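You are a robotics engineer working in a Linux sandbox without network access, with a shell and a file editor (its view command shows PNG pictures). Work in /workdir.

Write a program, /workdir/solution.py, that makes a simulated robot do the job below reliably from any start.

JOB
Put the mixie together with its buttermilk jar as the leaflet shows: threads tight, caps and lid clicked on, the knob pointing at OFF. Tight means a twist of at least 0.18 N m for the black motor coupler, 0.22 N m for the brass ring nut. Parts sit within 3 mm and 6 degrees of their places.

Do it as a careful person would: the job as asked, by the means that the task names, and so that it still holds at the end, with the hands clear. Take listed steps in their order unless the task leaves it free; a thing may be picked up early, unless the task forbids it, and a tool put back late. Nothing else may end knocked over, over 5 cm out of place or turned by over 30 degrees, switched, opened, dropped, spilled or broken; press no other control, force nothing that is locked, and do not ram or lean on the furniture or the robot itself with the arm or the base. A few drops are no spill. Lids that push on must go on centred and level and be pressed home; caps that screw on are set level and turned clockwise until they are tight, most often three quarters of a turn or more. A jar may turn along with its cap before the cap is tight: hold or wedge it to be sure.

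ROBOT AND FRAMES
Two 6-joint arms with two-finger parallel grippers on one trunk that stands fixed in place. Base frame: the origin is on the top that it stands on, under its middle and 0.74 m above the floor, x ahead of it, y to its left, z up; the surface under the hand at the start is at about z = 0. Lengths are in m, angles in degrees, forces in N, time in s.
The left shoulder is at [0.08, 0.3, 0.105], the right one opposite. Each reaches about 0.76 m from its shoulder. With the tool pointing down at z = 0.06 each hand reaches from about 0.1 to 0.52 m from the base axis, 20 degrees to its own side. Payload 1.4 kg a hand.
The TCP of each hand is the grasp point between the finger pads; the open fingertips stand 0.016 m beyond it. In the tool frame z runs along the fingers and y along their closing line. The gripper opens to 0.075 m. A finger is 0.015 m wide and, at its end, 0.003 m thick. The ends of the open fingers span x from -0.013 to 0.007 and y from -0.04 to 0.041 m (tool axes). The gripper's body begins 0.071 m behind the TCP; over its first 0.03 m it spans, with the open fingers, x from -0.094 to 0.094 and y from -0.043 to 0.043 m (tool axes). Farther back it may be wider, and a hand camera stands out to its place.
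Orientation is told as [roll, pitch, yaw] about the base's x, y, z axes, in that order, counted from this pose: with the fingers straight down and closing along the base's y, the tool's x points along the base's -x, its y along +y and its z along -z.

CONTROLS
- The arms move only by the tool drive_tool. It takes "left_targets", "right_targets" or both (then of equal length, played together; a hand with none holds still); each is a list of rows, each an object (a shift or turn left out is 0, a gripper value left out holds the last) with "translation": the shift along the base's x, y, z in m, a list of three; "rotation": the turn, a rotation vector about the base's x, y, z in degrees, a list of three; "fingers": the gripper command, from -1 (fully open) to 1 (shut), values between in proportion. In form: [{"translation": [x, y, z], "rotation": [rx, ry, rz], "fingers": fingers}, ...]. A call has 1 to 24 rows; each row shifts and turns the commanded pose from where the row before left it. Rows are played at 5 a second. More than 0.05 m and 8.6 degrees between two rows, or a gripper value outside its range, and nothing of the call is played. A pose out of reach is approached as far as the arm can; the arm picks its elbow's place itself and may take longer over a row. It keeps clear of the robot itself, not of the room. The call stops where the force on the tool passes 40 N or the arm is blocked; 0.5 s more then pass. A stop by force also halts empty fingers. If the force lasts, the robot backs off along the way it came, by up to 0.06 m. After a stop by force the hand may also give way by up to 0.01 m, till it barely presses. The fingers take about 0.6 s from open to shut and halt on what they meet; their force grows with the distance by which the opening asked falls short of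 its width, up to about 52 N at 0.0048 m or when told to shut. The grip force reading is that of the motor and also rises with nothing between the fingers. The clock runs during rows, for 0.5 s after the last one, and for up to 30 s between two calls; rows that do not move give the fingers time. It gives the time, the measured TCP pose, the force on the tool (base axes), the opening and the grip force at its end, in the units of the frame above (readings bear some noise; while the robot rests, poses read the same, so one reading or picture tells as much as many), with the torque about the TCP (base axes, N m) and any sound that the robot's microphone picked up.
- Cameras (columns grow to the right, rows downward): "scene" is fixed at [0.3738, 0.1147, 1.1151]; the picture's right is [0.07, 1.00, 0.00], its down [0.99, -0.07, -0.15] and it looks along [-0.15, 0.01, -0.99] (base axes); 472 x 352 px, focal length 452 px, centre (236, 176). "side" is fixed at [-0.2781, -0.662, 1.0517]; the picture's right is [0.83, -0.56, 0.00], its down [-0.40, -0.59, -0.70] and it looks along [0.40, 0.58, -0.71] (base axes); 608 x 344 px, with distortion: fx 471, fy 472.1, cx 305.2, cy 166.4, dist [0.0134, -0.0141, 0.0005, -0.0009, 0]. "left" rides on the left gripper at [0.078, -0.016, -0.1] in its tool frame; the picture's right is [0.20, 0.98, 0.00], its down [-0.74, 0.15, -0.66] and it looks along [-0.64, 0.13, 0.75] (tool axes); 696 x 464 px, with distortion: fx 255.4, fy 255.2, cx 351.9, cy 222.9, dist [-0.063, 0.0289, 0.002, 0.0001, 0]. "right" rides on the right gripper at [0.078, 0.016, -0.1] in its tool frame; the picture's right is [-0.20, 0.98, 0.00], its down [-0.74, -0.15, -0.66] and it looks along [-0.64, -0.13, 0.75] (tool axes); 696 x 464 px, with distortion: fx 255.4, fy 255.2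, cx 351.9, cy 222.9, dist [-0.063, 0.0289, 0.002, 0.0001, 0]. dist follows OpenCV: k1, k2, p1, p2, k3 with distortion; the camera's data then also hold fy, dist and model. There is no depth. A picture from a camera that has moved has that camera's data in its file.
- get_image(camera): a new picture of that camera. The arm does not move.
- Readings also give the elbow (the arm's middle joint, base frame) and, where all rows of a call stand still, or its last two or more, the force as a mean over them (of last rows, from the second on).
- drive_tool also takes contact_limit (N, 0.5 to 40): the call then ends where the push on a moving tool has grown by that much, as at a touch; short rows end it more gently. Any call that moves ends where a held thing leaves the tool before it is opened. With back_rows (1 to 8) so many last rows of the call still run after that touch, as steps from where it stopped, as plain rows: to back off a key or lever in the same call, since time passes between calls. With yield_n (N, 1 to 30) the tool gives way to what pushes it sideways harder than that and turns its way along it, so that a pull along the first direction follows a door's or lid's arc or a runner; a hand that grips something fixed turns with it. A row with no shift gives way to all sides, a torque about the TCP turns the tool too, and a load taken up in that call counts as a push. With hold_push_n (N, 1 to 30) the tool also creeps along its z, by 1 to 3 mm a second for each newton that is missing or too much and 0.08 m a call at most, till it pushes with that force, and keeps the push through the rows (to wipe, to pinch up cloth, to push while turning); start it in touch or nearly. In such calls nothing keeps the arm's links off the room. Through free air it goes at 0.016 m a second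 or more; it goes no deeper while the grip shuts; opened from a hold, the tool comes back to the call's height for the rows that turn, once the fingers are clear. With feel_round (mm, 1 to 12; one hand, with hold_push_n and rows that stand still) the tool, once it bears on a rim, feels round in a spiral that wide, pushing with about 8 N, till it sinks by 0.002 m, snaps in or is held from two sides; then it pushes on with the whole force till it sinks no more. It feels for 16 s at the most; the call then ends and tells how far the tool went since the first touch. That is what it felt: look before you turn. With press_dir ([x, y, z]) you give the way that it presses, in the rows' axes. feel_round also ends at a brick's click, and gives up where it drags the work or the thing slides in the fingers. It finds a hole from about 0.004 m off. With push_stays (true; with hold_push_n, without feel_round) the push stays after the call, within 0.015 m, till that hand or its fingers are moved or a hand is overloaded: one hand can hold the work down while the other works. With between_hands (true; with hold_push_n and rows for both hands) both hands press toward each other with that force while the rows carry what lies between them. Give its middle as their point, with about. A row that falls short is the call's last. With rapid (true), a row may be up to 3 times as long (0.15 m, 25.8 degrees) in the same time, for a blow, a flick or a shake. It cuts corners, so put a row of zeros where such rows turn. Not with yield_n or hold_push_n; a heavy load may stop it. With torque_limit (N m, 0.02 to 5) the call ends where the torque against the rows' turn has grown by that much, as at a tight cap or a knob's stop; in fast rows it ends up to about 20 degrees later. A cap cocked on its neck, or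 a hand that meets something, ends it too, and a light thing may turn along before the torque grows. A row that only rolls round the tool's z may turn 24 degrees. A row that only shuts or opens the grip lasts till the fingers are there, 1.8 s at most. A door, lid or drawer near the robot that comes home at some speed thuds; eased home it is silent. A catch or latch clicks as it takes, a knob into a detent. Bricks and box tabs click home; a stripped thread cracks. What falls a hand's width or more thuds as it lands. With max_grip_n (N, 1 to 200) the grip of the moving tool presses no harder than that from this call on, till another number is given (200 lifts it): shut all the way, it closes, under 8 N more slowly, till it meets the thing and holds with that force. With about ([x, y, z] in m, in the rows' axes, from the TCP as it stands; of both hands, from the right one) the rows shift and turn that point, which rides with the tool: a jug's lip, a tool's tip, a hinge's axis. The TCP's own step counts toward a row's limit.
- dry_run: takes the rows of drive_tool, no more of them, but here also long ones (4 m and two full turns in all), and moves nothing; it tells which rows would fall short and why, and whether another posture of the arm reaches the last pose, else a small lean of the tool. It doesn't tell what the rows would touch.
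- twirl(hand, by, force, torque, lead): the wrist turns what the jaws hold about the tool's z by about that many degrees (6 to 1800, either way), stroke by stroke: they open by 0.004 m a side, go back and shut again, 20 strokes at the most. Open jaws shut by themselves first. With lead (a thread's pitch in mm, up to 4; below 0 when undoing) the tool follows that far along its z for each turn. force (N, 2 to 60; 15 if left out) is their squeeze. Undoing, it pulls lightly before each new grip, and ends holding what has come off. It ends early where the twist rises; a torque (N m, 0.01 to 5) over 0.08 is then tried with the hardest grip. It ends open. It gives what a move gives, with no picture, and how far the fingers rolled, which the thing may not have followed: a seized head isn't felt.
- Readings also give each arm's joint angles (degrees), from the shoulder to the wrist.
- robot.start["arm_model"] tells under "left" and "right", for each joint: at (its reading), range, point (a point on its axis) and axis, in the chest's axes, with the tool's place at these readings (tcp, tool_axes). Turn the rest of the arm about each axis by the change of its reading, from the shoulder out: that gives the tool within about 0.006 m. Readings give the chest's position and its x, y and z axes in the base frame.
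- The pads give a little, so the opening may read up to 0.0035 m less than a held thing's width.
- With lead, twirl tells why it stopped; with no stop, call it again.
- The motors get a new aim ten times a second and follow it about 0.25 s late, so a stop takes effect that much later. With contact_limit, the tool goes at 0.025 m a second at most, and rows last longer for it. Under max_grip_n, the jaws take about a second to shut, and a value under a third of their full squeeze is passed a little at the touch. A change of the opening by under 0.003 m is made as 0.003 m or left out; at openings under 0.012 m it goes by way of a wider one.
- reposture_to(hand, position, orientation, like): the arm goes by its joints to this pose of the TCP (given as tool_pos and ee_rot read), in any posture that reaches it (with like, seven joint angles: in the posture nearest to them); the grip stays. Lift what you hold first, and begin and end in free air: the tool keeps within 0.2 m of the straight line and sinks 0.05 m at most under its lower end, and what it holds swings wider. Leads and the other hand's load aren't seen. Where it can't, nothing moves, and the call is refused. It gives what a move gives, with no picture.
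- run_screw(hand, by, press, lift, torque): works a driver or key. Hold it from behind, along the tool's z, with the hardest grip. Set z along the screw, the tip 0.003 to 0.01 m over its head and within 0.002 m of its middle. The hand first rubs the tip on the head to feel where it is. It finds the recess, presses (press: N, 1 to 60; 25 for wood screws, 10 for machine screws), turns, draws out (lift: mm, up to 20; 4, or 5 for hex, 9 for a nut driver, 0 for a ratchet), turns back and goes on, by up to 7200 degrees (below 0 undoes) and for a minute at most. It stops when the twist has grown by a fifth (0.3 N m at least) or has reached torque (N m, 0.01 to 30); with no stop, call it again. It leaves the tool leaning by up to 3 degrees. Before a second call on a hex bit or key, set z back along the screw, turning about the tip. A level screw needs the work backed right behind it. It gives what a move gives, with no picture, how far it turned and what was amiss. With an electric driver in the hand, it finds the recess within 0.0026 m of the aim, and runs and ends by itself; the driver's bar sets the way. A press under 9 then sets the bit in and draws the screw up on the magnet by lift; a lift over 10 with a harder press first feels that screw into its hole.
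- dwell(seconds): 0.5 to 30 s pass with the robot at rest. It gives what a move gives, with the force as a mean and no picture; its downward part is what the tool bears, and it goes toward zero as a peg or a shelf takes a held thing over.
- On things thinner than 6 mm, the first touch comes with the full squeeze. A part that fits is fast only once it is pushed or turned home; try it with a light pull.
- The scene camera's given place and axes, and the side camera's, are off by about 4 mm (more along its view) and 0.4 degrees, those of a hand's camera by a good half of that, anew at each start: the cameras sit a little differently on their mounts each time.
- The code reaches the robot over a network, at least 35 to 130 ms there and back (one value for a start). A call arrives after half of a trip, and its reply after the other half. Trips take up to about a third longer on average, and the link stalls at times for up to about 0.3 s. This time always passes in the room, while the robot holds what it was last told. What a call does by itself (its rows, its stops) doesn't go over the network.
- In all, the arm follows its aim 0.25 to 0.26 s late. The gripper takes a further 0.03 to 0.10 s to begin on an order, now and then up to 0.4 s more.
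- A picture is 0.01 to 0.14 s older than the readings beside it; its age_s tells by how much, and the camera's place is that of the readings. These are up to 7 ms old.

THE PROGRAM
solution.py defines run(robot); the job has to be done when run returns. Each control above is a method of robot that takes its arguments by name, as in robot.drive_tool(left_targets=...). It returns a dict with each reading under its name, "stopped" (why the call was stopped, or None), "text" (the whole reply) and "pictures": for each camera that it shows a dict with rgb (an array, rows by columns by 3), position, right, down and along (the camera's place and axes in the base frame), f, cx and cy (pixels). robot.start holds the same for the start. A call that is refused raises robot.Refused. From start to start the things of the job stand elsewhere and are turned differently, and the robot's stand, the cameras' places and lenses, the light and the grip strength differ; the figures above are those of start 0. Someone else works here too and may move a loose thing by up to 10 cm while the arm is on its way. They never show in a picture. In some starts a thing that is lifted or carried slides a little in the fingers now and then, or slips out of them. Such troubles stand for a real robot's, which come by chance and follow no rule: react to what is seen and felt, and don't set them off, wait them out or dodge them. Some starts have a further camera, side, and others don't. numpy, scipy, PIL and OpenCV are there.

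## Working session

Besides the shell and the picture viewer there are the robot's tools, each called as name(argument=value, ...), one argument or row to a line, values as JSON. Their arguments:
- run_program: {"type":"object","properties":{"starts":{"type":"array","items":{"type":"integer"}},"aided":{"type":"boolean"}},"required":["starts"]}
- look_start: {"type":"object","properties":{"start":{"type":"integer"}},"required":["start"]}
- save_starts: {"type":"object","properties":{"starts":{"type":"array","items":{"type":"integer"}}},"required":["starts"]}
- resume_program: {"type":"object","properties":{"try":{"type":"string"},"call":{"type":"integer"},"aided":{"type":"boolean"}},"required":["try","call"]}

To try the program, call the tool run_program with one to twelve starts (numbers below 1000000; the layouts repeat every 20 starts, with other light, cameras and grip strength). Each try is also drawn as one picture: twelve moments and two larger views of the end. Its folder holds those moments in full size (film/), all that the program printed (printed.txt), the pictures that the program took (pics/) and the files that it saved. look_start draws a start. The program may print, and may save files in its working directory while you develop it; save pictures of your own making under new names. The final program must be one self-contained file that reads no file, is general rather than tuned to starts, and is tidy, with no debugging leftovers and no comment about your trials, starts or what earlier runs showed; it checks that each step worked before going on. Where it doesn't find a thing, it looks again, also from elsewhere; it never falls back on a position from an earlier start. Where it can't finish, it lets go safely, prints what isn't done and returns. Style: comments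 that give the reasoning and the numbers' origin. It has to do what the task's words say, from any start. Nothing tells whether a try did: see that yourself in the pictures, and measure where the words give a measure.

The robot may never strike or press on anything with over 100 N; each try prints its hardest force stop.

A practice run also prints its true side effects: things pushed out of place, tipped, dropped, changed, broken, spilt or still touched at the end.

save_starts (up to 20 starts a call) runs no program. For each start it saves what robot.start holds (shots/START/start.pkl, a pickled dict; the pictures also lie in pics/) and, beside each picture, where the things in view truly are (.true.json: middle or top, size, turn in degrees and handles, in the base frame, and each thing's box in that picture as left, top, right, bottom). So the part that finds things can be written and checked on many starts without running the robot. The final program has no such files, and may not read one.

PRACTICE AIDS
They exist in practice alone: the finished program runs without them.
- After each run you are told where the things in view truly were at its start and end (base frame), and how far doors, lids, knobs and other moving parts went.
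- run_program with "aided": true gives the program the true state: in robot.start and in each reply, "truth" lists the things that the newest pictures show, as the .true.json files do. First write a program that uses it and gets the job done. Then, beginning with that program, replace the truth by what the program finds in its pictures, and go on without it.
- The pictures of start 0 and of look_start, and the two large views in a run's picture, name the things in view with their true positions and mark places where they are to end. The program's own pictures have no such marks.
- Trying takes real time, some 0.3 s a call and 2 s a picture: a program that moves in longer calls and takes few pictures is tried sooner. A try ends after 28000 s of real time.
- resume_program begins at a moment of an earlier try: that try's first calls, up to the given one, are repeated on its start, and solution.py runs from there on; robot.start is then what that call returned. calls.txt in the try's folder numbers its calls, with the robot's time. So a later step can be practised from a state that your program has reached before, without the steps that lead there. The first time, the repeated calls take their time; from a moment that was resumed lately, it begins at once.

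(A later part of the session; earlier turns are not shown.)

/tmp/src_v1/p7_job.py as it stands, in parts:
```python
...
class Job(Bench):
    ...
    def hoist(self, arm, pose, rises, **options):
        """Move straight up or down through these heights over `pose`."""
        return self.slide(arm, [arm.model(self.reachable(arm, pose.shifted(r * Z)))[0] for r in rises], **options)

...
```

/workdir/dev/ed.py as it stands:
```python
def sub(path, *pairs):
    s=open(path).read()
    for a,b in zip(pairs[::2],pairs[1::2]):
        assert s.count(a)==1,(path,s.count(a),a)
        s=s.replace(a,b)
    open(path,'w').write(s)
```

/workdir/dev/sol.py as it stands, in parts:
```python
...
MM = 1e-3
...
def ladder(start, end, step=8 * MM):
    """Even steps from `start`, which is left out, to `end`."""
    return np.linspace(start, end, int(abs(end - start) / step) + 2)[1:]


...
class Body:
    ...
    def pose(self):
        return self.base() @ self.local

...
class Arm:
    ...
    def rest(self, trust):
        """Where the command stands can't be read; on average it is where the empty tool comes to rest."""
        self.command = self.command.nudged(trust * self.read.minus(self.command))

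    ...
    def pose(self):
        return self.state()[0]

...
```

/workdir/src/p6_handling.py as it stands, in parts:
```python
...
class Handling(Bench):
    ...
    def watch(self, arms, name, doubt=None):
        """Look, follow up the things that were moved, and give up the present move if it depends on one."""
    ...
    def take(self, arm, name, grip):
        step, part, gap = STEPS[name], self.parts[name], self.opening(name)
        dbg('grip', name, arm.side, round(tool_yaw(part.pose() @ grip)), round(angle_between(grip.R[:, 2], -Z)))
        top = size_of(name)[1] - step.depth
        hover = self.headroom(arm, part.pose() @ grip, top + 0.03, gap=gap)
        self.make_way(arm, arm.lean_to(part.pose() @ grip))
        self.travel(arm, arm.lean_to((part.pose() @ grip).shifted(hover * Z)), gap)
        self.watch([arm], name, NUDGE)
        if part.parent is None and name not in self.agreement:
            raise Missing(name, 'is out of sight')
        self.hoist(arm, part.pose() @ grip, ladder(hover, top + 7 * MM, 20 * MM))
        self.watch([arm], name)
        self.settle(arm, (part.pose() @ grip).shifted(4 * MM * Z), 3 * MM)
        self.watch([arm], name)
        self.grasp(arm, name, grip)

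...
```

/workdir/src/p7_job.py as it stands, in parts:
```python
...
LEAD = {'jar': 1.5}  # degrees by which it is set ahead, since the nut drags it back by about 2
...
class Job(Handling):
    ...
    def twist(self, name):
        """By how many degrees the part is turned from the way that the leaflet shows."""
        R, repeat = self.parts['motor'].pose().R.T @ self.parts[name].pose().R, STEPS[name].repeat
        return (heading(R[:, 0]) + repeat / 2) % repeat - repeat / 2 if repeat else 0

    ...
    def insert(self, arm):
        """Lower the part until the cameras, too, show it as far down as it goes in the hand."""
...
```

```bash
cd /workdir && cat src/p7_job*
```

```text
# ---------------------------------------------------------------- putting it together

TIGHT = 0.36  # N m beyond the friction; the task asks for 0.18 and 0.22, and readings scatter by 0.05
PITCH = {'coupler': 1 * MM, 'nut': 2 * MM}
LEAD = {'jar': 1.5}  # degrees by which it is set ahead, since the nut drags it back by about 2
FIRM = 34  # N; push fits take up to about 25


class Undone(Failed):
    def __init__(self, name):
        super().__init__(f'the {name} has left its place')
        self.name = name


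class Job(Handling):
    # ---- where a part goes

    def seat(self, name):
        """The part's final place, plumb under the mouth of its guide."""
        step = STEPS[name]
        return self.parts[step.base].pose()(step.seat + step.entry * Z) - step.entry * Z

    def seated(self, arm, name, grip, off=0):
        """The tool's pose with the part home, heading `off` degrees beside the arm as far as symmetry allows."""
        repeat, motor, p = STEPS[name].repeat, self.parts['motor'].pose(), self.seat(name)
        spin = wrap(arm.bearing(p) + off - tool_yaw(motor @ grip))
        if repeat:
            spin = repeat * round(spin / repeat) + LEAD.get(name, 0)
        return Pose(motor.R @ turn(Z, spin), p) @ grip

    def goal(self, arm, rise=0.0, off=0):
        return self.seated(arm, arm.held.name, arm.held.local.inv(), off).shifted(rise * Z)

    def miss(self, name):
        return self.parts[name].pose().p - self.seat(name)

    def on_guide(self, name):
        miss, step = self.miss(name), STEPS[name]
        return np.hypot(*miss[:2]) < 3 * MM and -4 * MM < miss[2] < max(step.entry - 2.5 * MM, step.rest + MM)

    def engaged(self, name):
        """Beside its guide a part would be over 10 mm off the axis, so it is on it, however badly."""
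        miss = self.miss(name)
        return np.hypot(*miss[:2]) < 10 * MM and miss[2] < STEPS[name].entry - 1.5 * MM

    def twist(self, name):
        """By how many degrees the part is turned from the way that the leaflet shows."""
        R, repeat = self.parts['motor'].pose().R.T @ self.parts[name].pose().R, STEPS[name].repeat
        return (heading(R[:, 0]) + repeat / 2) % repeat - repeat / 2 if repeat else 0

    def is_home(self, name):
        """A first try has to leave room for the cameras' error. A click proves the height; too low is an error."""
        miss, tilt = self.miss(name), angle_between(self.parts[name].pose().R[:, 2], Z)
        dbg('HOME?', name, miss * 1e3, round(tilt, 1), round(self.twist(name), 1))
        leeway = 3 * MM if self.attempt or self.clicked else 2.5 * MM
        near = max(np.hypot(*miss[:2]), miss[2] * (not self.clicked), -0.6 * miss[2]) < leeway
        return near and tilt < 4 and abs(self.twist(name) - LEAD.get(name, 0)) < 4

    def read_heading(self, name):
        """Look straight down on the motor's panel, the jar's handle or the knob's pointer."""
        target = self.seat('knob') if name == 'motor' else self.parts[name].pose()(size_of(name)[1] * Z)
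        arm = min(self.arms, key=lambda arm: apart(arm.points[0], target))
        q = self.viewpoint(arm, target, target + turn(Z, arm.bearing(target)) @ [-0.055, 0, 0.16], [])
        self.make_way(arm, q)
        self.travel(arm, q, FULL_GAP)
        self.watch([arm], name)
        self.seek_turn(name)

    # ---- fetching

    def best_grip(self, name, pose, push):
        """Cost, arm and grip of the easiest way to bring the part from `pose` to its seat."""
        step, options = STEPS[name], []
        for arm in self.arms:
            def goals(grip):
                home = self.seated(arm, name, grip)
                swung = [self.seated(arm, name, grip, off) for off in (-24, 24) if step.fit == 'thread']
                return [home, home.shifted((step.entry + 4 * MM) * Z)] + swung

            cost, grip = self.plan(arm, name, pose, goals, step.leans, name == 'knob', push)
            options.append((cost + 20 * apart(arm.points[0], self.seat(name)), arm, grip))
        return min(options, key=lambda option: option[0])

    def easiest(self, name, start, end, push):
        """The arm and grip for a short move of a mounted part."""
        options = [(*self.plan(arm, name, start, lambda g: [end @ g], STEPS[name].leans, False, push), arm)
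                   for arm in self.arms]
        _, grip, arm = min(options, key=lambda option: option[0])
        if grip is None:
            raise Failed(f'no hand gets at the {name}')
        return arm, grip

    def relay(self, name):
        """One hand brings a part to a place from which the other can mount it."""
        pose, options = self.parts[name].pose(), []
        between = np.array([0.2, 0, 0])  # both hands reach best just ahead of the trunk
        for spot in sorted(self.free_spots(name), key=lambda spot: apart(spot, between)):
            onward = self.best_grip(name, Pose(self.parts['motor'].pose().R, spot), 0)[0]
            for arm in self.arms if onward < np.inf else ():
                cost, grip = self.plan(arm, name, pose, lambda g: [self.standing(arm, name, spot, g)], (8, 36), True)
                options += [(cost + onward, arm, grip, spot)] if grip else []
            if len(options) > 1:
                break
        if not options:
            raise Missing(name, 'is out of both hands\' reach')
        _, arm, grip, spot = min(options, key=lambda option: option[0])
        self.take(arm, name, grip)
        self.lift(arm)
        self.set_down(arm, [spot])

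    def fetch(self, name):
        step = STEPS[name]
        push = step.push if self.on_guide(name) else 0.6 * step.push
        for _ in range(2):
            _, arm, grip = self.best_grip(name, self.parts[name].pose(), push)
            if grip is not None:
                self.take(arm, name, grip)
                return arm
            if not self.engaged(name):
                self.relay(name)
        raise Failed(f'no hand can bring the {name} to its place')

    def holds_well(self, arm):
        """Whether the part still sits in the fingers so that it can be mounted."""
        step, grip = STEPS[arm.held.name], arm.held.local.inv()
        lean = np.degrees(np.arctan2(-grip.R[2, 0], -grip.R[2, 2]))
        least = step.leans[0] - (3 if step.fit == 'thread' else 8)
        return least < lean < step.leans[1] + 3 and arm.reach(self.goal(arm, step.entry)) is not None

    # ---- fitting

    def stand_by(self, arm):
        """The other hand watches the work from the side."""
        name, other = arm.held.name, self.other(arm)
        step = STEPS[name]
        target = self.seat(name) + max(step.entry, step.depth) * Z
        sweep = [(0, 0), (step.clear + 0.03, 0)] + [(0, -56), (0, 56)] * (step.fit == 'thread')
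        postures = [arm.lean_to(self.goal(arm, rise, off)) for rise, off in sweep]
        in_jar = name == 'nut' or step.base == 'spindle'
        eye = target + turn(Z, arm.bearing(target) - 90 * arm.sign) @ ([0.11, 0, 0.17] if in_jar else [0.17, 0, 0.1])
        self.travel(other, self.viewpoint(other, target, eye, postures), FULL_GAP)

    def present(self, arm):
        """Bring the held part right over its guide."""
        part, both = arm.held, [arm, self.other(arm)]
        name, step = part.name, STEPS[part.name]
        self.make_way(arm, arm.lean_to(self.goal(arm)))
        self.travel(arm, arm.lean_to(self.goal(arm, step.clear + 0.025)))
        self.watch([arm], name, SLIP)
        if not self.holds_well(arm):
            raise Failed(f'the {name} has slid in the fingers')
        self.stand_by(arm)
        self.watch(both, name, SLIP)
        self.hoist(arm, self.goal(arm), ladder(step.clear + 0.025, step.entry + 0.008))
        self.watch(both, name, SLIP)
        if name == 'foot':  # its lugs have to meet the motor's slots
            self.seek_turn(name)
        for _ in range(4):
            self.settle(arm, self.goal(arm, step.entry + 4 * MM), 0.5 * MM, part.local.p)
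            self.watch(both, name, SLIP)
            dbg('miss', self.miss(name) * 1e3)
            if np.hypot(*self.miss(name)[:2]) < 0.6 * MM:
                break

    def bear(self, arm, rises, forces, step=7 * MM):
        """Go through these heights over the seat while the held part exerts these forces."""
        off = wrap(tool_yaw(arm.pose()) - arm.bearing(self.seat(arm.held.name)))
        goal = self.goal(arm, 0, off)
        return self.drive(arm, [arm.aim(goal.shifted(rise * Z), force, arm.held.local.p)
                                for rise, force in zip(rises, forces)], step=step)

    def lower(self, arm, push):
        """Feel the part down its guide: where it sticks, rock it and push harder. Tells the last push."""
        name, step = arm.held.name, STEPS[arm.held.name]
        floor = {'thread': step.rest, 'snap': -20 * MM}.get(step.fit, 0.8 * MM)
        most = np.clip(arm.strength(arm.q), 4, step.push)
        push, stuck = min(push, most), 0
        for _ in range(30):
            rise = self.miss(name)[2]
            lead = min(8 * MM, max(rise - step.rest, 0) + 4 * MM)
            self.bear(arm, np.linspace(rise, rise - lead, 4)[1:], [-push * Z] * 3)
            now = self.miss(name)[2]
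            dbg('lower', self.miss(name) * 1e3, round(push), round(arm.force[2]))
            # The arm and its pads give, unread, by about 0.2 mm for each N.
            if now < floor - 0.2 * MM * push or step.fit == 'snap' and self.clicked:
                break
            if now > rise - 2.5 * MM:
                stuck += 1
                # A hard push is only for a part that has found its guide.
                if stuck > 2 and push >= (most if now < step.entry - 1.5 * MM else 4):
                    break
                if stuck <= 2:
                    star = ring_of(1.5 * stuck, -4, 6)[[0, 3, 1, 4, 2, 5]]
                    self.bear(arm, [now] * 7, [*star, -4 * Z], step=25 * MM)
                push = min(most, push + 4 * (self.miss(name)[2] > now - 2.5 * MM))
        # Ease off, but not all the way: the arm springs back and might pull a catch open again.
        rises = self.miss(name)[2] + np.array([0.08, 0.13]) * MM * push
        self.bear(arm, rises, [-push / 2 * Z, -(1 + push / 8) * Z])
        return push

    def insert(self, arm):
        """Lower the part until the cameras, too, show it as far down as it goes in the hand."""
        name, step, push = arm.held.name, STEPS[arm.held.name], 0
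        for again in range(3):
            if again:  # the pads creep down the seal till their tips stand on the foot, so it needs a new grip
                yaw, lean = tool_yaw(arm.held.local.inv()), angle_between(arm.pose().R[:, 2], -Z)
                self.let_go(arm, name, self.parts[step.base])
                self.grasp(arm, name, grips(name, yaw, lean)[0].shifted(0.5 * MM * Z))
            push = self.lower(arm, push)
            # The parts below have some play, and the motor may give way.
            for below in {step.base, 'motor'}:
                self.parts[below].loosen(spread([0.3, 0.3, 0.05], [0.05, 0.05, 0.3]))
            self.look([arm, self.other(arm)], name, SLIP)
            if not self.on_guide(name):
                raise Failed(f'the {name} does not enter its place')
            if step.fit != 'tight' or again and self.miss(name)[2] < 0.5 * MM:
                break

    def press(self, name):
        """Push a part home from above with the fingertips, where the pads could not hold it hard enough.

        Tells whether it had the full push.
        """
        step, part, height = STEPS[name], self.parts[name], size_of(name)[1]
        raised = part.pose().shifted((height - step.depth) * Z)
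        arm, grip = self.easiest(name, raised, raised, FIRM)

        def over(rise):
            R = (raised @ grip).R
            return Pose(R, part.pose()(height * Z) + rise * Z - R @ HEEL)

        self.make_way(arm, arm.lean_to(over(0)))
        self.travel(arm, arm.lean_to(over(self.headroom(arm, over(0), 0.02, gap=step.span))), step.span)
        self.watch([arm], name)
        self.hoist(arm, over(0), [12 * MM])
        self.watch([arm], name)
        self.settle(arm, over(3 * MM), MM, HEEL)
        push = 0
        for push in ladder(0, FIRM, 4):
            off = arm.pose()(HEEL) - over(0)(HEEL)
            dbg('press', off * 1e3, round(push), arm.force)
            # Unread, the arm gives by up to 0.55 mm for each N; more than that, and the tips have slid off.
            if self.clicked or np.linalg.norm(off) > (6 + 0.55 * push) * MM:
                break
            self.drive(arm, [arm.aim(over(min(off[2], 0)), -push * Z, HEEL)], step=4 * MM)
        self.drive(arm, [arm.aim(over(0), -push / 3 * Z, HEEL), arm.aim(over(2 * MM))], step=7 * MM)
        self.rise(arm, 0.02)
        self.watch([arm, self.other(arm)], name, NUDGE)
        return push == FIRM

    def sweep(self, arm, name, lean, end, by=8):
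        """Tool poses round a mounted part, from the present heading to `end`."""
        base = Pose(None, self.seat(name) + self.miss(name)[2] * Z)
        return [base @ grips(name, yaw, lean)[0] for yaw in ladder(tool_yaw(arm.pose()), end, by)]

    def stroke(self, arm, name, lean, end, drag, torque):
        """Turn the clamped part clockwise; tells whether it stood that torque. `drag` lists the free strokes' twist."""
        # With this light squeeze the pads slip before the thread can take harm.
        poses = self.sweep(arm, name, lean, end)
        reply = self.drive(arm, [arm.aim(pose, -3 * Z) for pose in poses], still=0, torque_limit=0.25)
        dbg('stroke', round(tool_yaw(arm.pose()) - end), arm.torque * 10, bool(reply['stopped']))
        if not reply['stopped'] and arm.torque[2] < np.median(drag) + TIGHT / 2:
            drag.append(arm.torque[2])
            return False
        for pose in self.sweep(arm, name, lean, end - 6, 2):  # each 2 degrees add up to 0.15 N m
            if arm.gap < STEPS[name].width - 7 * MM:
                raise Failed(f'the fingers have slid off the {name}')
            self.drive(arm, [arm.aim(pose, -2 * Z)], still=0, max_grip_n=48)
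            dbg('tighten', arm.torque * 10, round(tool_yaw(arm.pose()) - tool_yaw(pose), 1))
            if arm.torque[2] > np.median(drag) + torque:
                return True
        return False

    def regrip(self, arm, name, lean, end):
        """Open, swing round the part to the heading `end`, and clamp it again."""
        def look():
            self.parts[name].loosen(spread([0.1, 0.1, 0.7], 0.3))
            self.parts[STEPS[name].base].loosen(spread([0.1, 0.1, 0.03], [0.03, 0.03, 0.3]))
            self.parts['jar'].loosen(spread(0.15, [0.2, 0.2, 0.7]) * (name == 'nut'))
            self.look([arm, self.other(arm)], name)

        self.slide(arm, [arm.pose()], gap=STEPS[name].width + 5 * MM)
        if name == 'nut' and arm.sign * (end - tool_yaw(arm.pose())) < 0:  # at that end the hand hides the nut
            look()
        way = self.sweep(arm, name, lean, end)
        self.settle(arm, way[-1], 1.6 * MM, approach=way, hop=3 * MM)
        arm.rest(0.15)
        look()
        self.clamp(arm, name)

    def slacken(self, arm, name, lean, first, last, degrees):
        for _ in range(int(degrees / (first - last)) + 1):
            self.regrip(arm, name, lean, last)
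            poses = self.sweep(arm, name, lean, first)
            self.drive(arm, [arm.aim(pose, -3 * Z) for pose in poses], max_grip_n=48, torque_limit=0.8)

    def screw(self, arm):
        """Turn the part down its thread, stroke by stroke, till it is tight."""
        part, name, step = arm.held, arm.held.name, STEPS[arm.held.name]
        half = next((half for half in range(56, 16, -8)
                     if all(arm.reach(self.goal(arm, 5 * MM, off)) is not None for off in (half, -half))), 16)
        first, last = arm.bearing(self.seat(name)) + np.array([half, -half])
        lean = angle_between(arm.pose().R[:, 2], -Z)
        arm.held = None
        part.attach(self.parts[step.base])
        drag, was_tight, jams = [0.1], False, 0  # the thread's and the wrist's friction show as about 0.1 N m
        for _ in range(2800 // (2 * half)):  # the threads take 3 and 4 turns
            start = tool_yaw(arm.pose())
            stood = self.stroke(arm, name, lean, last, drag, TIGHT + 0.08 * jams)
            turned = max(start - tool_yaw(arm.pose()), 0)
            part.correct(np.r_[-Z * min(max(self.miss(name)[2], 0), PITCH[name] * turned / 360), 0, 0, 0])
            # The hand may have met something; only a twist that comes back after a new grip is the thread's.
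            if stood and was_tight and turned < 35:
                return
            self.regrip(arm, name, lean, first)
            was_tight = stood and self.miss(name)[2] < 2.5 * MM
            jams = jams + 1 if stood and not was_tight else 0
            if jams == 3:
                self.slacken(arm, name, lean, first, last, 60)
                raise Failed(f'the {name} jams on its thread')
            if was_tight and name == 'nut' and not self.jar_is_straight():
                self.slacken(arm, name, lean, first, last, 200)
                raise Undone('jar')
        raise Failed(f'the {name} does not come tight')

    def jar_is_straight(self):
        """The nut may drag the jar round in its last turn. Later the foot's play gives back about a degree."""
        self.seek_turn('jar')
        return abs(self.twist('jar') + 0.8) < (4 if self.attempt < 4 else 5)

    def wind_back(self):
        """Turn the jar on its foot, 40 degrees at a time, until one more grip can set it straight."""
        jar = self.parts['jar']
        for _ in range(int(abs(self.twist('jar')) / 40)):
            pose, turns = jar.pose(), [turn(Z, a) for a in ladder(0, -40 * np.sign(self.twist('jar')), 6)]
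            arm, grip = self.easiest('jar', pose, pose.turned(turns[-1], pose.p), 0)
            self.take(arm, 'jar', grip)
            self.slide(arm, [arm.pose().turned(R, jar.pose().p) for R in turns])
            self.release(arm, 'jar', self.parts['foot'])

    def mount(self, name):
        """One try at a step, from wherever the part now is."""
        step, part = STEPS[name], self.parts[name]
        checkpoint(self, name)
        if step.repeat and part.parent is None:
            for keyed in ['motor'] + [name] * (step.repeat == 360):
                self.read_heading(keyed)
        elif name == 'jar' and part.parent not in self.arms:
            self.wind_back()
        arm = part.parent if part.parent in self.arms else self.fetch(name)
        if not self.engaged(name):
            self.clicks = min(self.clicks, 0)
            self.lift(arm)
            self.present(arm)
        else:
            self.stand_by(arm)
            angles = ladder(0, LEAD.get(name, 0) - self.twist(name), 6)
            self.slide(arm, [arm.pose().turned(turn(Z, angle), self.seat(name)) for angle in angles])
        checkpoint(self, name + ' over')
        self.insert(arm)
        checkpoint(self, name + ' down')
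        if step.fit == 'thread':
            self.screw(arm)
        if step.fit == 'loose':
            part.correct(np.r_[arm.pose().R.T @ Z * -self.miss(name)[2], 0, 0, 0])  # it sinks as it is let go
        self.release(arm, name, self.parts[step.base])
        self.watch([arm, self.other(arm)], name, NUDGE)
        pressed = step.fit == 'snap' and not self.clicked and self.on_guide(name) and self.press(name)
        if not self.is_home(name):
            raise Failed(f'the {name} is not home')
        if name == 'nut' and not self.jar_is_straight():
            raise Failed('the jar has turned')
        if step.fit == 'snap' and not self.clicked:
            if not pressed or self.attempt < 3:
                raise Failed(f'the {name} has not clicked')
            print(f'The {name} was pressed hard several times and looks home, but no click was heard.')

    # ---- the whole job

    def recover(self):
        """Get the hands free after a try that went wrong; a part whose grip won't do is set down."""
        for arm in self.arms:
            arm.trim = np.zeros(6)
            # What is on its guide stays there: pulling at it might lift or drag the whole mixie.
            if arm.held and (self.clicked or self.engaged(arm.held.name)):
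                self.release(arm, arm.held.name, self.parts[STEPS[arm.held.name].base])
            self.slide(arm, [arm.pose()], gap=arm.gap + 7 * MM if arm.shut and not arm.held else None, still=4)
            if self.clearance(arm, arm.q, self.posts(), []) < ROOM / 2:
                self.rise(arm, 0.02)
        for arm in self.arms:
            if arm.held and (self.attempt % 3 == 2 or not self.holds_well(arm)):
                self.put_back(arm)
            if not arm.held and self.attempt % 3 == 2:  # a fresh start from elsewhere
                self.park(arm)

    def put_back(self, arm):
        home = self.homes[arm.held.name]
        self.set_down(arm, sorted(self.free_spots(arm.held.name), key=lambda spot: apart(spot, home)))

    def complete(self, name):
        to_do, trouble, self.clicks = [name], None, 0
        for self.attempt in range(len(SIDES)):
            try:
                if trouble:
                    self.recover()
                if isinstance(trouble, Missing) and self.parts[trouble.name].parent not in self.arms:
                    self.find(trouble.name)
                while to_do:
                    self.mount(to_do[-1])
                    to_do.pop()
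                return
            except Failed as error:
                print(f'{name}: {error}')
                trouble = error
                to_do += [error.name] if isinstance(error, Undone) else []
        raise trouble

    def retire(self):
        """Let go of everything and take the hands away."""
        for arm in sorted(self.arms, key=lambda arm: bool(arm.held)):
            try:
                with suppress(Failed):
                    self.recover()
                if arm.held:
                    self.put_back(arm)
                self.park(arm)
            except Exception as error:
                print(f'The {arm.side} hand is not put away: {error}.')


def run(robot):
    job, to_do = Job(robot), list(STEPS)
    try:
        job.survey()
        while to_do:
            job.complete(to_do[0])
            to_do.pop(0)
        print('The mixie is put together.')
    except Exception as error:  # whatever went wrong, the hands have to let go safely
        print(f'Not done: {", ".join(to_do)} ({error}).')
    job.retire()
```

```bash
cd /workdir && cat src/head.txt && cat src/p4_arm.py && cat src/p5_bench.py
```

```text
"""Puts the mixie together with its buttermilk jar, in the order of the leaflet.

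The arms are soft and their readings are some millimetres and degrees off, while the parts have about
a millimetre of play. So all aiming goes by the two hand cameras: the known outlines of the parts and
fingers are fitted to every picture, which tells where the parts are and calibrates the arms at once.
For each part one hand fetches it, holds it over its guide and feels it down, while the other watches
from the side. Threads are turned till the wrist feels the twist, push fits are pressed till they click,
and each part is looked at in its place before the next is fetched. A step that fails is tried again
from wherever the part then is.
"""


# ---------------------------------------------------------------- the arms

DOWN = np.diag([-1.0, 1.0, -1.0])  # the tool's axes at roll, pitch and yaw zero
FULL_GAP = 75 * MM
# Fitted to calibration pictures: how far each joint gives per N m of weight, and half its play.
SAG = np.radians([0, 0.06, 0.08, 0.22, 0.35, 0.35])
PLAY = np.radians([0.12, 0.04, 0.04, 0, 0.04, 0])
STIFFNESS = np.array([80, 80, 80, 10, 10, 10.0])  # N m for each radian that a joint lags its command
ELBOW = 2
WRIST = 3  # the joint that pitches the hand; its range ends where the tool would stand upright high up


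class Failed(Exception):
    """A step did not work."""


def hand_at(tip, yaw, lean):
    """Tool pose with the fingertips at `tip`, pointing `lean` degrees off the vertical toward `yaw`.

    The closing line stays level, so the pads lie flat on an upright part at any lean.
    """
    R = turn(Z, yaw) @ turn(Y, -lean) @ DOWN
    return Pose(R, tip - R @ TIP)


class Arm:
    """Kinematics and error model of one arm. `pose()` is where the tool truly is."""

    def __init__(self, belief, start, side):
        self.belief, self.side, self.sign = belief, side, 1 if side == 'left' else -1
        model = start['arm_model'][side]
        chest = Pose(np.array(start['chest axes']).T, start['chest position'])
        self.used = [i for i, axis in enumerate(model['axis']) if any(axis)]
        self.axes = unit(np.array(model['axis'])[self.used]) @ chest.R.T
        self.points = chest(np.array(model['point'])[self.used])
        self.q0 = np.radians(model['at'])[self.used]
        self.tool0 = chest @ Pose(rot(rotvec(np.array(model['tool_axes']).T)), model['tcp'])
        self.limits = np.radians(np.array(model['range'])[self.used] + [1.5, -1.5])
        self.limits[ELBOW, 0] = np.radians(24)  # rows fall short before the elbow is straight
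        # Errors: joint zeros, sag, joint scale, a passing rest that fades as the arm moves, and
        # the seat of each joint on the link before it.
        self.passing = np.radians([0.07, 0.05, 0.05, 0.06, 0.08, 0.08])
        sd = np.r_[np.radians([0.5, 0.6, 0.6, 1.8, 1.5, 2.8]), np.radians([0.001, 0.02, 0.02, 0.1, 0.1, 0.1]),
                   [0.003] * 6, self.passing, spread([5, 2.5, 1.5], 0.25), np.tile(spread(0.8, 0.12), 5)]
        self.errors = np.zeros(len(sd))
        self.index = belief.add(self, sd)
        self.q, self.slack, self.cache = self.q0, np.zeros(6), None
        self.gap, self.shut, self.held, self.held_gap, self.trim = FULL_GAP, False, None, 0.0, np.zeros(6)
        self.command = self.read = self.tool_reading(start)
        self.mount = self.read.inv() @ Picture(start['pictures'][side]).given
        self.camera = Body(belief, 'camera', [], self, self.mount, spread(2.3, 0.15))
        self.hand = Body(belief, 'hand', HAND, self, Pose(), spread(0, 0))
        self.fingers = [Body(belief, 'finger', finger_shapes(s), self, Pose(), spread(0, 0)) for s in (1, -1)]
        self.take(start)

    def tool_reading(self, reply):
        R = Rotation.from_euler('xyz', reply[self.side + '_ee_rot'], degrees=True).as_matrix()
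        return Pose(R @ DOWN, reply[self.side + '_tool_pos'])

    def take(self, reply):
        self.gap = reply[self.side + '_finger_gap']
        self.force = np.array(reply[self.side + '_wrist_force'])
        self.torque = np.array(reply[self.side + '_ft_torque'])
        for finger, s in zip(self.fingers, (1, -1)):
            finger.local = Pose(None, Y * s * self.gap / 2)
        self.arrive(self.tool_reading(reply), np.radians(reply[self.side + '_joint angles'])[self.used])

    def arrive(self, read, near):
        q = self.solve(read, near, lambda q: (self.nominal(q), self.twists(q)))
        fade = np.exp(-np.abs(q - self.q).sum() / np.radians(25) - 0.03)
        self.slack, self.q, self.read, self.cache = self.slack_at(q), q, read, None
        i = np.arange(18, 24) + self.index.start
        self.errors[18:24] *= fade
        self.belief.P[i] *= fade
        self.belief.P[:, i] *= fade
        self.belief.P[i, i] += (1 - fade ** 2) * self.passing ** 2

    def rest(self, trust):
        """Where the command stands can't be read; on average it is where the empty tool comes to rest."""
        self.command = self.command.nudged(trust * self.read.minus(self.command))

    def slack_at(self, q):
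        return np.clip(self.slack + 0.5 * (q - self.q), -PLAY, PLAY)

    def links(self, q):
        """Rigid motion (R, t) of each link away from its place in the arm model; q may be a batch."""
        R, t, out = np.broadcast_to(np.eye(3), q.shape[:-1] + (3, 3)), 0.0, []
        for j, (axis, point) in enumerate(zip(self.axes, self.points)):
            K, a = skew(axis), (q[..., j] - self.q0[j])[..., None, None]
            following = R @ (np.eye(3) + np.sin(a) * K + (1 - np.cos(a)) * (K @ K))
            R, t = following, t + (R - following) @ point
            out.append((R, t))
        return out

    def nominal(self, q):
        return Pose(*self.links(q)[-1]) @ self.tool0

    def joints(self, q):
        links = self.links(q)
        return (np.array([R @ a for (R, _), a in zip(links, self.axes)]),
                np.array([R @ p + t for (R, t), p in zip(links, self.points)]),
                links[-1][0] @ self.tool0.p + links[-1][1], [np.eye(3)] + [R for R, _ in links[:-1]])

    def twists(self, q):
        axes, points, tcp, _ = self.joints(q)
        return np.c_[np.cross(axes, tcp - points), axes].T

    def model(self, q):
        """The true tool pose at these joint readings, and how it changes with the errors."""
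        axes, p, tcp, seats = self.joints(q)
        twists = np.c_[np.cross(axes, tcp - p), axes].T
        # Rough masses (kg) beyond each joint; the sag figures were fitted with the same ones.
        mass = np.array([0, 1.5, 1.0, 0.45, 0.4, 0.78])
        middles = np.array([p[0], (p[1] + p[2]) / 2, (p[2] + p[3]) / 2, p[4], p[5], 0.65 * p[5] + 0.35 * tcp])
        torque = np.array([np.cross(mass[j:] @ (middles[j:] - p[j]), -9.81 * Z) @ axes[j] for j in range(6)])
        zero, sag, scale, passing = self.errors[:24].reshape(4, 6)
        seating = np.hstack([lever(R, point, tcp) for R, point in zip(seats, p)])
        bent = q + zero + (SAG + sag) * torque + scale * (q - self.q0) + passing - self.slack_at(q)
        return (self.nominal(bent).nudged(seating @ self.errors[24:]),
                np.c_[twists, twists * torque, twists * (q - self.q0), twists, seating])

    def state(self):
        self.cache = self.cache or self.model(self.q)
        return self.cache

    def pose(self):
        return self.state()[0]

    def tip(self):
        return self.pose()(TIP)

    def jacobian(self, point):
        J = np.zeros((6, len(self.belief.P)))
        J[:, self.index] = lever(np.eye(3), self.pose().p, point) @ self.state()[1]
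        return J

    def correct(self, d):
        self.errors, self.cache = self.errors + d, None

    @staticmethod
    def solve(target, q, model):
        for _ in range(40):
            pose, J = model(q)
            miss = target.minus(pose)
            if np.abs(miss).max() < 2e-5:
                break
            step = np.linalg.solve(J[:, :6].T @ J[:, :6] + 1e-6 * np.eye(6), J[:, :6].T @ miss)
            q = q + step / max(1.0, np.abs(step).max() / 0.4)
        return q

    def reach(self, target):
        """Joint readings that put the tool truly at `target`, or None."""
        q = np.radians([0, 15, 90, 60, 90, 0])
        q[0] = np.radians(self.bearing(target.p)) * self.axes[0, 2]
        q = self.solve(target, q, lambda q: (self.nominal(q), self.twists(q)))
        if np.abs(target.minus(self.nominal(q))).max() > 1e-3 or self.beyond(q) > 0.1:
            return None
        q = self.solve(target, q, self.model)
        return q if self.beyond(q) <= 0 else None

    def lean_to(self, target):
        """Joint readings for `target`, leaning the tool outward about its tip as far as is needed."""
        axis = turn(Z, self.bearing(target.p))[:, 1]
        for extra in range(0, 45, 2):
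            q = self.reach(target.turned(turn(axis, -extra), target(TIP)))
            if q is not None:
                return q
        raise Failed(f'a pose is out of the {self.side} arm\'s reach')

    def aim(self, target, force=(0, 0, 0), point=TIP):
        """The command that puts the tool truly at `target` while that point of it exerts this force."""
        q = self.solve(target.nudged(self.trim), self.q, self.model)
        if self.beyond(q) > max(self.beyond(self.q), 0) + np.radians(5):
            raise Failed(f'a pose is out of the {self.side} arm\'s reach')
        twists, limits = self.twists(q), (self.limits + np.radians([-1.2, 1.2])).T
        limits[0, ELBOW] = min(limits[0, ELBOW], self.q[ELBOW])
        lag = (twists[:3] - skew(target.R @ point) @ twists[3:]).T / STIFFNESS[:, None]
        wanted = np.clip(q, *limits) + lag @ force
        # What the wrist can't give at the end of its range is made up by slanting the force outward.
        level = lag[WRIST] * [1, 1, 0]
        wanted += lag @ level * (np.clip(wanted, *limits) - wanted)[WRIST] / (level @ level)
        return self.nominal(np.clip(wanted, *limits))

    def strength(self, q):
        """The hardest downward push (N) of the fingertips that slants by no more than 1 in 5."""
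        way = self.twists(q)[:3, WRIST]
        spare = STIFFNESS[WRIST] * (self.limits[WRIST, 1] + np.radians(1.2) - q[WRIST])
        return spare / max(-way[2] - 0.2 * np.hypot(*way[:2]), 1e-3)

    def beyond(self, q):
        return np.maximum(self.limits[:, 0] - q, q - self.limits[:, 1]).max(-1)

    def bearing(self, point):
        return heading(point - self.points[0])

    def balls(self, q, gap=None, load=True):
        """Middles (for a batch of q) and radii of balls that cover the arm and what it holds."""
        half, eye = (self.gap if gap is None else gap) / 2 / MM, self.mount.p / MM + [10, 0, -10]
        hand = [(-44, 0, -110, 36), (-44, 0, -155, 36), (*eye, 20), (45, eye[1] / 2, -112, 14)]
        for s in (1, -1):
            hand += [(-78, s * 28, -77, 22), (-10, s * 28, -77, 22)]
            hand += [(x, s * (half + y), z, r) for x, y, z, r in (
                (1, 0, 10, 6), (-5, 0, -2, 10), (-10, 2, -20, 15), (-4, 10, -52, 15), (-38, 8, -38, 15),
                (-75, 10, -64, 16))]
        hand = np.array(hand) * MM
        if self.held and load:
            radius, height = size_of(self.held.name)
            rim = np.vstack([ring_of(max(radius - 0.01, 0), z, 6) for z in (0.005, height - 0.005)]
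                            + [offset.p for _, offset in self.held.shapes[2:]])
            hand = np.vstack([hand, np.c_[self.held.local(rim), np.full(len(rim), 0.011)]])
        links, p = self.links(q), self.points
        groups = [(1, [(p[1] + p[2]) / 2, p[2]], [0.045, 0.055]), (2, np.linspace(p[2], p[3], 5)[1:], [0.042] * 4),
                  (3, [p[4]], [0.042]), (4, [p[5]], [0.038]), (5, self.tool0(hand[:, :3]), hand[:, 3])]
        middles = [np.array(c) @ np.swapaxes(links[j][0], -1, -2) + links[j][1][..., None, :] for j, c, _ in groups]
        return np.concatenate(middles, -2), np.hstack([r for _, _, r in groups])


# ---------------------------------------------------------------- moving and looking

ROOM = 25 * MM  # kept free round a travelling arm; it trails and sags by up to 10 mm
# Height and its leeway: the motor stands on the table, two parts sit on pegs, the others on a tray's floor.
LEVELS = dict.fromkeys(SHAPES, (4 * MM, 3 * MM))
LEVELS.update(motor=(0, 0.3 * MM), seal=(9 * MM, 5 * MM), spacer=(9 * MM, 5 * MM))
# How well the outline of a part that is in its place agrees with a picture.
USUAL = dict.fromkeys(SHAPES, 0.8)
USUAL.update(jar=0.55, foot=0.62, motor=0.7, spindle=0.72, whipper=0.72, cap=0.72, lid=0.72)


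def room_at(spot, posts):
    return (np.hypot(*(posts[:, :2] - spot[:2]).T) - posts[:, 3]).min()


class Missing(Failed):
    def __init__(self, name, why='is not where it was'):
        super().__init__(f'the {name} {why}')
        self.name = name


class Bench:
    """The robot and the things round it: safe moves, and looks that keep the belief right."""

    def __init__(self, robot):
        self.robot = robot
        self.belief = Belief()
        self.left, self.right = self.arms = [Arm(self.belief, robot.start, side) for side in ('left', 'right')]
        self.parts, self.pictures, self.agreement, self.clicks = {}, [], {}, 0
        self.trust = dict.fromkeys(SHAPES, 0.0)  # quality of the best sighting at the place believed; 1 is usual

    def other(self, arm):
        return self.right if arm is self.left else self.left

    def listen(self, reply):
        """A catch snaps as it takes, and pops if it comes undone again."""
        heard = reply['text'].partition('heard:')[2].partition('\n')[0]
        self.clicks += heard.count('snap') + heard.count('click') - heard.count('pop')
        return reply

    @property
    def clicked(self):
        return self.clicks > 0

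    # ---- looking

    def snap(self, arm):
        reply = self.listen(self.robot.get_image(camera=arm.side))
        return Picture(reply['pictures'][arm.side], arm.camera, arm.fingers)

    def solids(self):
        return list(self.parts.values()) + [body for arm in self.arms for body in [arm.hand] + arm.fingers]

    def look(self, arms, name, doubt=None):
        """Take pictures and correct the belief by the parts nearby.

        With `doubt`, the named part may have jumped by that much; that is believed only where it
        explains the pictures clearly better.
        """
        self.pictures = [self.snap(arm) for arm in arms]
        before = self.belief.snapshot()
        best = self.refit(name).get(name, 1) + 0.07, self.agreement, self.belief.snapshot()
        for scale in () if doubt is None else (1, 2.5):
            if scale == 1 or best[0] < 0.8 * USUAL[name]:
                self.belief.restore(before)
                self.parts[name].loosen(scale * doubt)
                if self.refit(name).get(name, 0) > best[0]:
                    best = self.agreement[name], self.agreement, self.belief.snapshot()
                    dbg('JUMP', name, scale)
        self.agreement = best[1]
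< truncated lines 301-313 >
...RK, MARKS['foot'][1])}[name]
        if name == 'jar':  # the nut also sets it level
            part.loosen(spread(0.5, [1, 1, 0]))
            self.refit(name)
        up = part.local.R[:, 2]
        scores = dict.fromkeys(np.arange(-180, 180, 0.75), 0.0)  # about two pixels apart
        for angle, picture in itertools.product(scores, self.pictures):
            marks.local = part.local @ Pose(turn(Z, angle))
            like, seen = colour_at(picture, tint, marks.pose()(points * MM)[None], self.solids())
            for o in self.belief.outlines(picture, [marks], self.solids() + [marks]) if like.sum() > 1 else ():
                scores[angle] += (o.agreement() * like.sum() / seen.sum() - 0.15) * len(o.uv)
        chance = 10 if part.parent else 5  # edge points that may agree by accident; fewer on a plain tray
        angle = max(scores, key=lambda angle: scores[angle] - chance * np.sqrt(abs(angle) / 180))
        dbg('TURN', angle, round(scores[angle]))
        part.shapes, part.local = part.shapes + marks.shapes, part.local @ Pose(turn(Z, angle))
        self.belief.P[part.index, part.index][3:, 3:] += np.outer(up, up) * np.radians(0.7) ** 2
        self.refit(name)

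    def loose(self):
        return [name for name, part in self.parts.items() if part.parent is None]

    def scan(self, picture, names, within=np.inf):
        """Seek these parts by their looks alone, no farther than `within` from their last places."""
        camera = picture.camera
        solids = [solid for solid in self.solids() if solid.name not in names]
        found = []
        for name in names:
            level, leeway = LEVELS[name]
            for agreement, pose in sightings(picture, name, level, solids):
                J = camera.jacobian(pose.p)[2]
                off = (pose.p[2] - level) ** 2 / (leeway ** 2 + J @ self.belief.P @ J + (4 * MM) ** 2)
                if name not in self.parts or apart(pose.p, self.parts[name].pose().p) < within:
                    found.append((agreement / USUAL[name] - 0.03 * off, name, camera.pose().inv() @ pose))
        seen = []
        for quality, name, relative in sorted(found, key=lambda f: -f[0]):
            # A peg or a corner of the motor can look like a part: the better sighting keeps a name or a place.
            pose = camera.pose() @ relative
            rivals = [n for n in self.loose()
                      if n != name and room_at(pose.p, self.posts_of(n)) < 0.6 * size_of(name)[0]]
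            if name in seen or quality < max([0.72] + [self.trust[n] for n in rivals]):
                continue
            dbg('sight', name, round(quality, 2), pose.p * 1e3, round(heading(pose.R[:, 0])), rivals)
            if not self.recognise(name, camera, pose):
                if quality < self.trust[name]:
                    continue
                self.adopt(name, camera, relative)
            self.trust.update(dict.fromkeys(rivals, 0.0), **{name: max(quality, self.trust[name])})
            seen.append(name)
        return seen

    def recognise(self, name, camera, pose):
        """Take in a sighting if the arm's errors explain it; they don't if the part has been moved."""
        part = self.parts.get(name)
        if part is None or part.parent is not None:
            return False
        H = (part.jacobian(pose.p) - camera.jacobian(pose.p))[:3]
        sight = pose.p - camera.pose().p
        noise = (2 * MM) ** 2 * np.eye(3) + 0.04 ** 2 * np.outer(sight, sight)
        miss = pose.p - part.pose().p
        if miss @ np.linalg.solve(H @ self.belief.P @ H.T + noise, miss) > 20:
            return False
        self.belief.update(H, miss, noise)
        return True

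    def adopt(self, name, camera, relative):
        """Start afresh with a part that stands upright where this camera sees it."""
        dbg('adopt', name)
        if name not in self.parts:
            self.parts[name] = Body(self.belief, name, SHAPES[name], None, Pose(), spread(0, 0))
        part, sight = self.parts[name], np.r_[relative.p, 0, 0, 0]
        part.reset(camera, relative, spread(1.5, 5))
        self.belief.P[part.index, part.index] += 0.05 ** 2 * np.outer(sight, sight)
        part.attach(None)
        level, leeway = LEVELS[name]
        upright = Pose(swing(part.local.R[:, 2], Z) @ part.local.R, [*part.local.p[:2], level])
        part.expect(upright, spread([999, 999, leeway / MM], [0.3, 0.3, 999]))

    # ---- free room

    def posts_of(self, name):
        """Upright cylinders (x, y, top, radius) that cover a part."""
        posts = np.array(POSTS[name]) * MM
        return np.c_[self.parts[name].pose()(posts[:, :3]), posts[:, 3]]

    def posts(self, ignore=()):
        """The same for the robot's trunk and shoulders and all that stands on the table."""
        own = [(0, 0, 2.0, 0.06)] + [(*arm.points[0][:2], 0.14, 0.055) for arm in self.arms]
        return np.vstack(own + [self.posts_of(name) for name, part in self.parts.items()
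                                if name not in ignore and part.parent not in self.arms])

    def clearance(self, arm, q, posts, others=None, table=True, **shape):
        """Free room round the arm for a batch of joint readings; `others` lists postures of the other arm."""
        c, r = arm.balls(q, **shape)
        side = np.hypot(c[..., :1] - posts[:, 0], c[..., 1:2] - posts[:, 1]) - posts[:, 3]
        over = c[..., 2:] - posts[:, 2]
        free = (np.hypot(np.maximum(side, 0), np.maximum(over, 0)) + np.minimum(np.maximum(side, over), 0)).min(-1)
        # The leaflet leans on the wall beyond the trays.
        free = np.minimum(free, 0.87 * (0.555 - c[..., 0]) + 0.49 * np.minimum(c[..., 2], 0.25))
        if table:
            free = np.minimum(free, c[..., 2])
        for posture in [self.other(arm).q] if others is None else others:
            oc, orad = self.other(arm).balls(posture)
            between = np.sqrt(np.maximum((c * c).sum(-1)[..., None] + (oc * oc).sum(-1) - 2 * c @ oc.T, 0)) - orad
            free = np.minimum(free, between.min(-1))
        return (free - r).min(-1)

    def minimise(self, cost, start, sd, count, rounds):
        """Random search that narrows down round its best tries."""
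        best = np.array([start])
        for k in range(rounds):
            tries = best[self.belief.random.integers(len(best), size=count)]
            if k < 2:
                tries = tries + self.belief.random.normal(size=tries.shape) * sd / (1 + k)
            else:
                a, b = (best[self.belief.random.integers(len(best), size=count)] for _ in range(2))
                tries = tries + 0.6 * (a - b) + self.belief.random.normal(size=tries.shape) * sd * 0.7 ** (k + 2)
            tries = np.concatenate([best, tries])
            best = tries[np.argsort(cost(tries))[:count // 8]]
        return best[0]

    def route(self, arm, goal):
        """Joint readings along a way to `goal` that keeps clear of everything."""
        posts = self.posts()
        ends = np.array([arm.q, goal])
        f = np.linspace(0, 1, 25)[:, None]
        blend = np.hstack([(1 - f) ** 3, 3 * f * (1 - f) ** 2, 3 * f * f * (1 - f), f ** 3])
        at_ends = self.clearance(arm, ends, posts) - 2 * MM
        tips = [arm.nominal(q).p for q in ends]

        def paths(vias):
            q = blend[:, [0, 3]] @ ends + blend[:, 1:3] @ vias
            return np.clip(q, np.minimum(arm.limits[:, 0], arm.q), np.maximum(arm.limits[:, 1], arm.q))

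        def lack(q):
            R, t = arm.links(q)[-1]
            tcp = R @ arm.tool0.p + t
            wanted = np.minimum(*(c + 0.3 * np.linalg.norm(tcp - p, axis=-1) for c, p in zip(at_ends, tips)))
            return np.maximum(np.minimum(wanted, ROOM) - self.clearance(arm, q, posts), 0)

        def cost(vias):
            q = paths(vias)
            return np.linalg.norm(np.diff(q, axis=1), axis=-1).sum(1) + 60 * lack(q).sum(1)

        vias = np.linspace(*ends, 4)[1:3]
        for width in (1, 1.6, 2.5):
            if lack(paths(vias)).max() > (0 if width == 1 else 4 * MM):
                vias = self.minimise(cost, vias, width * np.radians([10, 20, 20, 25, 8, 8]), 48, 7)
        if lack(paths(vias)).max() > 15 * MM:
            raise Failed(f'no clear way for the {arm.side} arm')
        return paths(vias)

    # ---- moving

    def play(self, arm, rows, **options):
        reply = self.listen(self.robot.drive_tool(**{arm.side + '_targets': rows}, **options))
        for each in self.arms:
            each.take(reply)
        return reply

    def drive(self, arm, readings, gap=None, still=2, step=30 * MM, **options):
        """Command the tool through these poses, given as they would be read.

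        Two still rows at the end let the soft joints settle to about 1 mm.
        """
        rows = []
        for pose in readings:
            d = pose.minus(arm.command)
            n = int(max(np.linalg.norm(d[:3]) / step, np.linalg.norm(d[3:]) / np.radians(8.4))) + 1
            rows += [{'translation': (d[:3] / n).tolist(), 'rotation': np.degrees(d[3:] / n).tolist()}] * n
            arm.command = pose
        rows += [{'translation': [0, 0, 0]}] * still
        if gap is not None:
            rows[0] = dict(rows[0], fingers=float(np.clip(1 - 2 * gap / FULL_GAP, -1, 1)))
            arm.shut = gap == 0
        for first in range(0, len(rows), 24):
            reply = self.play(arm, rows[first:first + 24], **options)
            if reply['stopped']:
                arm.command = arm.read
            if arm.held and arm.gap < max(0.4 * arm.held_gap, arm.held_gap - 8 * MM):
                self.lose(arm)
            if reply['stopped']:
                if 'torque_limit' not in options:
                    raise Failed(f'the {arm.side} arm was stopped: {reply["stopped"]}')
                break
        return reply

    def lose(self, arm):
        part, arm.held = arm.held, None
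        part.reset(None, Pose(None, part.pose().p * [1, 1, 0]), spread(0, 0))
        raise Missing(part.name, 'slipped out of the fingers')

    def slide(self, arm, targets, **options):
        """Straight moves through true tool poses."""
        return self.drive(arm, [arm.aim(target) for target in targets], **options)

    def hoist(self, arm, pose, rises, **options):
        """Move straight up or down through these heights over `pose`."""
        return self.slide(arm, [arm.model(arm.lean_to(pose.shifted(r * Z)))[0] for r in rises], **options)

    def headroom(self, arm, pose, least, **shape):
        """How far over `pose` the hand and its load are clear of the things round them."""
        rises, free = least + 0.01 * np.arange(10), np.full(10, -np.inf)
        with suppress(Failed):  # the arm's reach may end before that
            for k, rise in enumerate(rises):
                free[k] = self.clearance(arm, arm.lean_to(pose.shifted(rise * Z)), self.posts(), [], **shape)
                if free[k] > 0.8 * ROOM:
                    break
        return rises[np.argmax(free > min(free.max() - 4 * MM, 0.8 * ROOM))]

    def rise(self, arm, least):
        start, way = arm.pose(), []
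        with suppress(Failed):  # as far as the arm reaches
            for height in ladder(0, self.headroom(arm, start, least)):
                way.append(arm.model(arm.lean_to(start.shifted(height * Z)))[0])
        self.slide(arm, way)
        if way and arm.tip()[2] < way[-1](TIP)[2] - 16 * MM:
            self.slide(arm, [arm.pose()])
            raise Failed(f'the {arm.side} hand is caught')

    def park(self, arm):
        self.travel(arm, arm.lean_to(hand_at(np.array([0.25, arm.sign * 0.52, 0.2]), arm.sign * 50, 20)))

    def make_way(self, arm, q):
        """Park the other arm if it stands near the way to these joint readings, or to a place above them."""
        up = np.linalg.pinv(arm.twists(q)[:3]) @ Z
        ways = [np.linspace(arm.q, q + rise * up, 6)[2:] for rise in (0, 0.08)]
        if self.clearance(arm, np.vstack(ways), self.posts()[:1], table=False).min() < 1.4 * ROOM:
            self.park(self.other(arm))

    def travel(self, arm, q, gap=None):
        """Go to these joint readings, round whatever is in the way."""
        arm.trim = np.zeros(6)
        for _ in range(3):
            poses = [arm.read]
            way = [arm.nominal(k) for k in self.route(arm, q)]
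            for pose, following in zip(way[1:], way[2:]):
                d = following.minus(poses[-1])
                if np.linalg.norm(d[:3]) > 30 * MM or np.linalg.norm(d[3:]) > np.radians(8.4):
                    poses.append(pose)
            self.drive(arm, poses[1:] + way[-1:], gap)
            miss = arm.read.minus(arm.command)
            if np.linalg.norm(miss[:3]) < 12 * MM and np.linalg.norm(miss[3:]) < np.radians(4):
                # Friction and load account for up to 4 mm; more is from a row that fell short.
                arm.rest(max(0 if arm.held else 0.2, 1 - 4 * MM / max(np.linalg.norm(miss[:3]), MM)))
                dbg('rest', miss[:3] * 1e3)
                return
            arm.command = arm.read
        raise Failed(f'the {arm.side} arm does not get to where it is sent')

    def settle(self, arm, target, within, point=TIP, approach=None, hop=8 * MM):
        """In free air, work a point of the tool onto its place.

        Each try comes down from above, so that the joints' friction acts as it will on the way further down.
        """
        descent = [target.shifted(share * hop * Z) for share in (1, 0.62, 0.31, 0)]
        for way in [approach or descent] + [descent] * 4:
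            self.slide(arm, way, step=15 * MM)
            shift = target(point) - arm.pose()(point)
            twist = target.minus(arm.pose())[3:]
            dbg('settle', shift * 1e3, np.degrees(twist))
            if np.linalg.norm(shift + arm.trim[:3]) > 14 * MM:
                raise Failed(f'something is in the {arm.side} hand\'s way')
            good = np.linalg.norm(shift * [1, 1, 0.6]) < within and np.linalg.norm(twist) < np.radians(1)
            arm.trim += (0.3 if good else 0.85) * np.r_[shift - np.cross(twist, target.R @ point), twist]
            if good:
                break

    def viewpoint(self, arm, target, eye, others=None):
        """Joint readings that put the camera near `eye` with `target` in view beside the fingers."""
        posts = self.posts()
        camera = arm.tool0 @ arm.mount

        def cost(q):
            R, t = arm.links(q)[-1]
            p = R @ camera.p + t
            seen = unit(np.einsum('ki,kij->kj', target - p, R @ camera.R))
            across, down = np.arctan2(seen[:, :2], seen[:, 2:]).T
            lack = np.maximum(ROOM + 8 * MM - self.clearance(arm, q, posts, others), 0)
            return (((p - eye) ** 2).sum(1) / 0.025 ** 2 + (across / 0.4) ** 4 + ((down + 0.46) / 0.06) ** 2
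                    + lack / MM + 300 * np.maximum(arm.beyond(q) + 0.03, 0) + 0.3 * ((q - arm.q) ** 2).sum(1))

        return self.minimise(cost, arm.q, np.radians([30, 30, 30, 40, 30, 60]), 320, 22)
```

```bash
cd /workdir && cp -r src old/src_037 && python3 - <<'E'
import sys; sys.path.insert(0,'dev')
from ed import sub
sub('src/p6_handling.py', """        self.hoist(arm, part.pose() @ grip, ladder(hover, top + 7 * MM, 20 * MM))
        self.watch([arm], name)
""", """        self.hoist(arm, part.pose() @ grip, ladder(hover, top + 7 * MM, 20 * MM))
        arm.rest(0.3)
        self.watch([arm], name)
""")
sub('src/p7_job.py', """        return near and tilt < 4 and abs(self.twist(name) - LEAD.get(name, 0)) < 4
""", """        play = 2.5 if name in LEAD and self.attempt < 2 else 4
        return near and tilt < 4 and abs(self.twist(name) - LEAD.get(name, 0)) < play
""")
E
cat dev/at; ls runs | grep 037; dev/at runs/037_start219 'grip jar' 2 22 160 1 2>/dev/null | head -50
```

```text
#!/bin/bash
# at RUN PATTERN before after [width] [occurrence]
f=$(ls -d /workdir/runs/$1* | head -1)/calls.log
n=$(grep -n "$2" $f | sed -n "${6:-1}p" | cut -d: -f1)
sed -n "$((n-$3)),$((n+$4))p" $f | grep -v '^#  relook\|^[0-9]* image' | sed -E 's/^#  //; s/ +/ /g; s/\[ /[/g; s/\. / /g; s/\.\]/]/g; s/ \]/]/g; s/ drive / /; s/ t[0-9.]+ / /; s/ [0-9.]+s / /; s/ (left|right)_mean force: \[[^]]*\]( \|)?//g' | cut -c1-${5:-200}
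037_start212
037_start213
037_start214
037_start215
037_start216
037_start217
037_start218
037_start219
037_start220
037_start221
037_start222
037_start223
```

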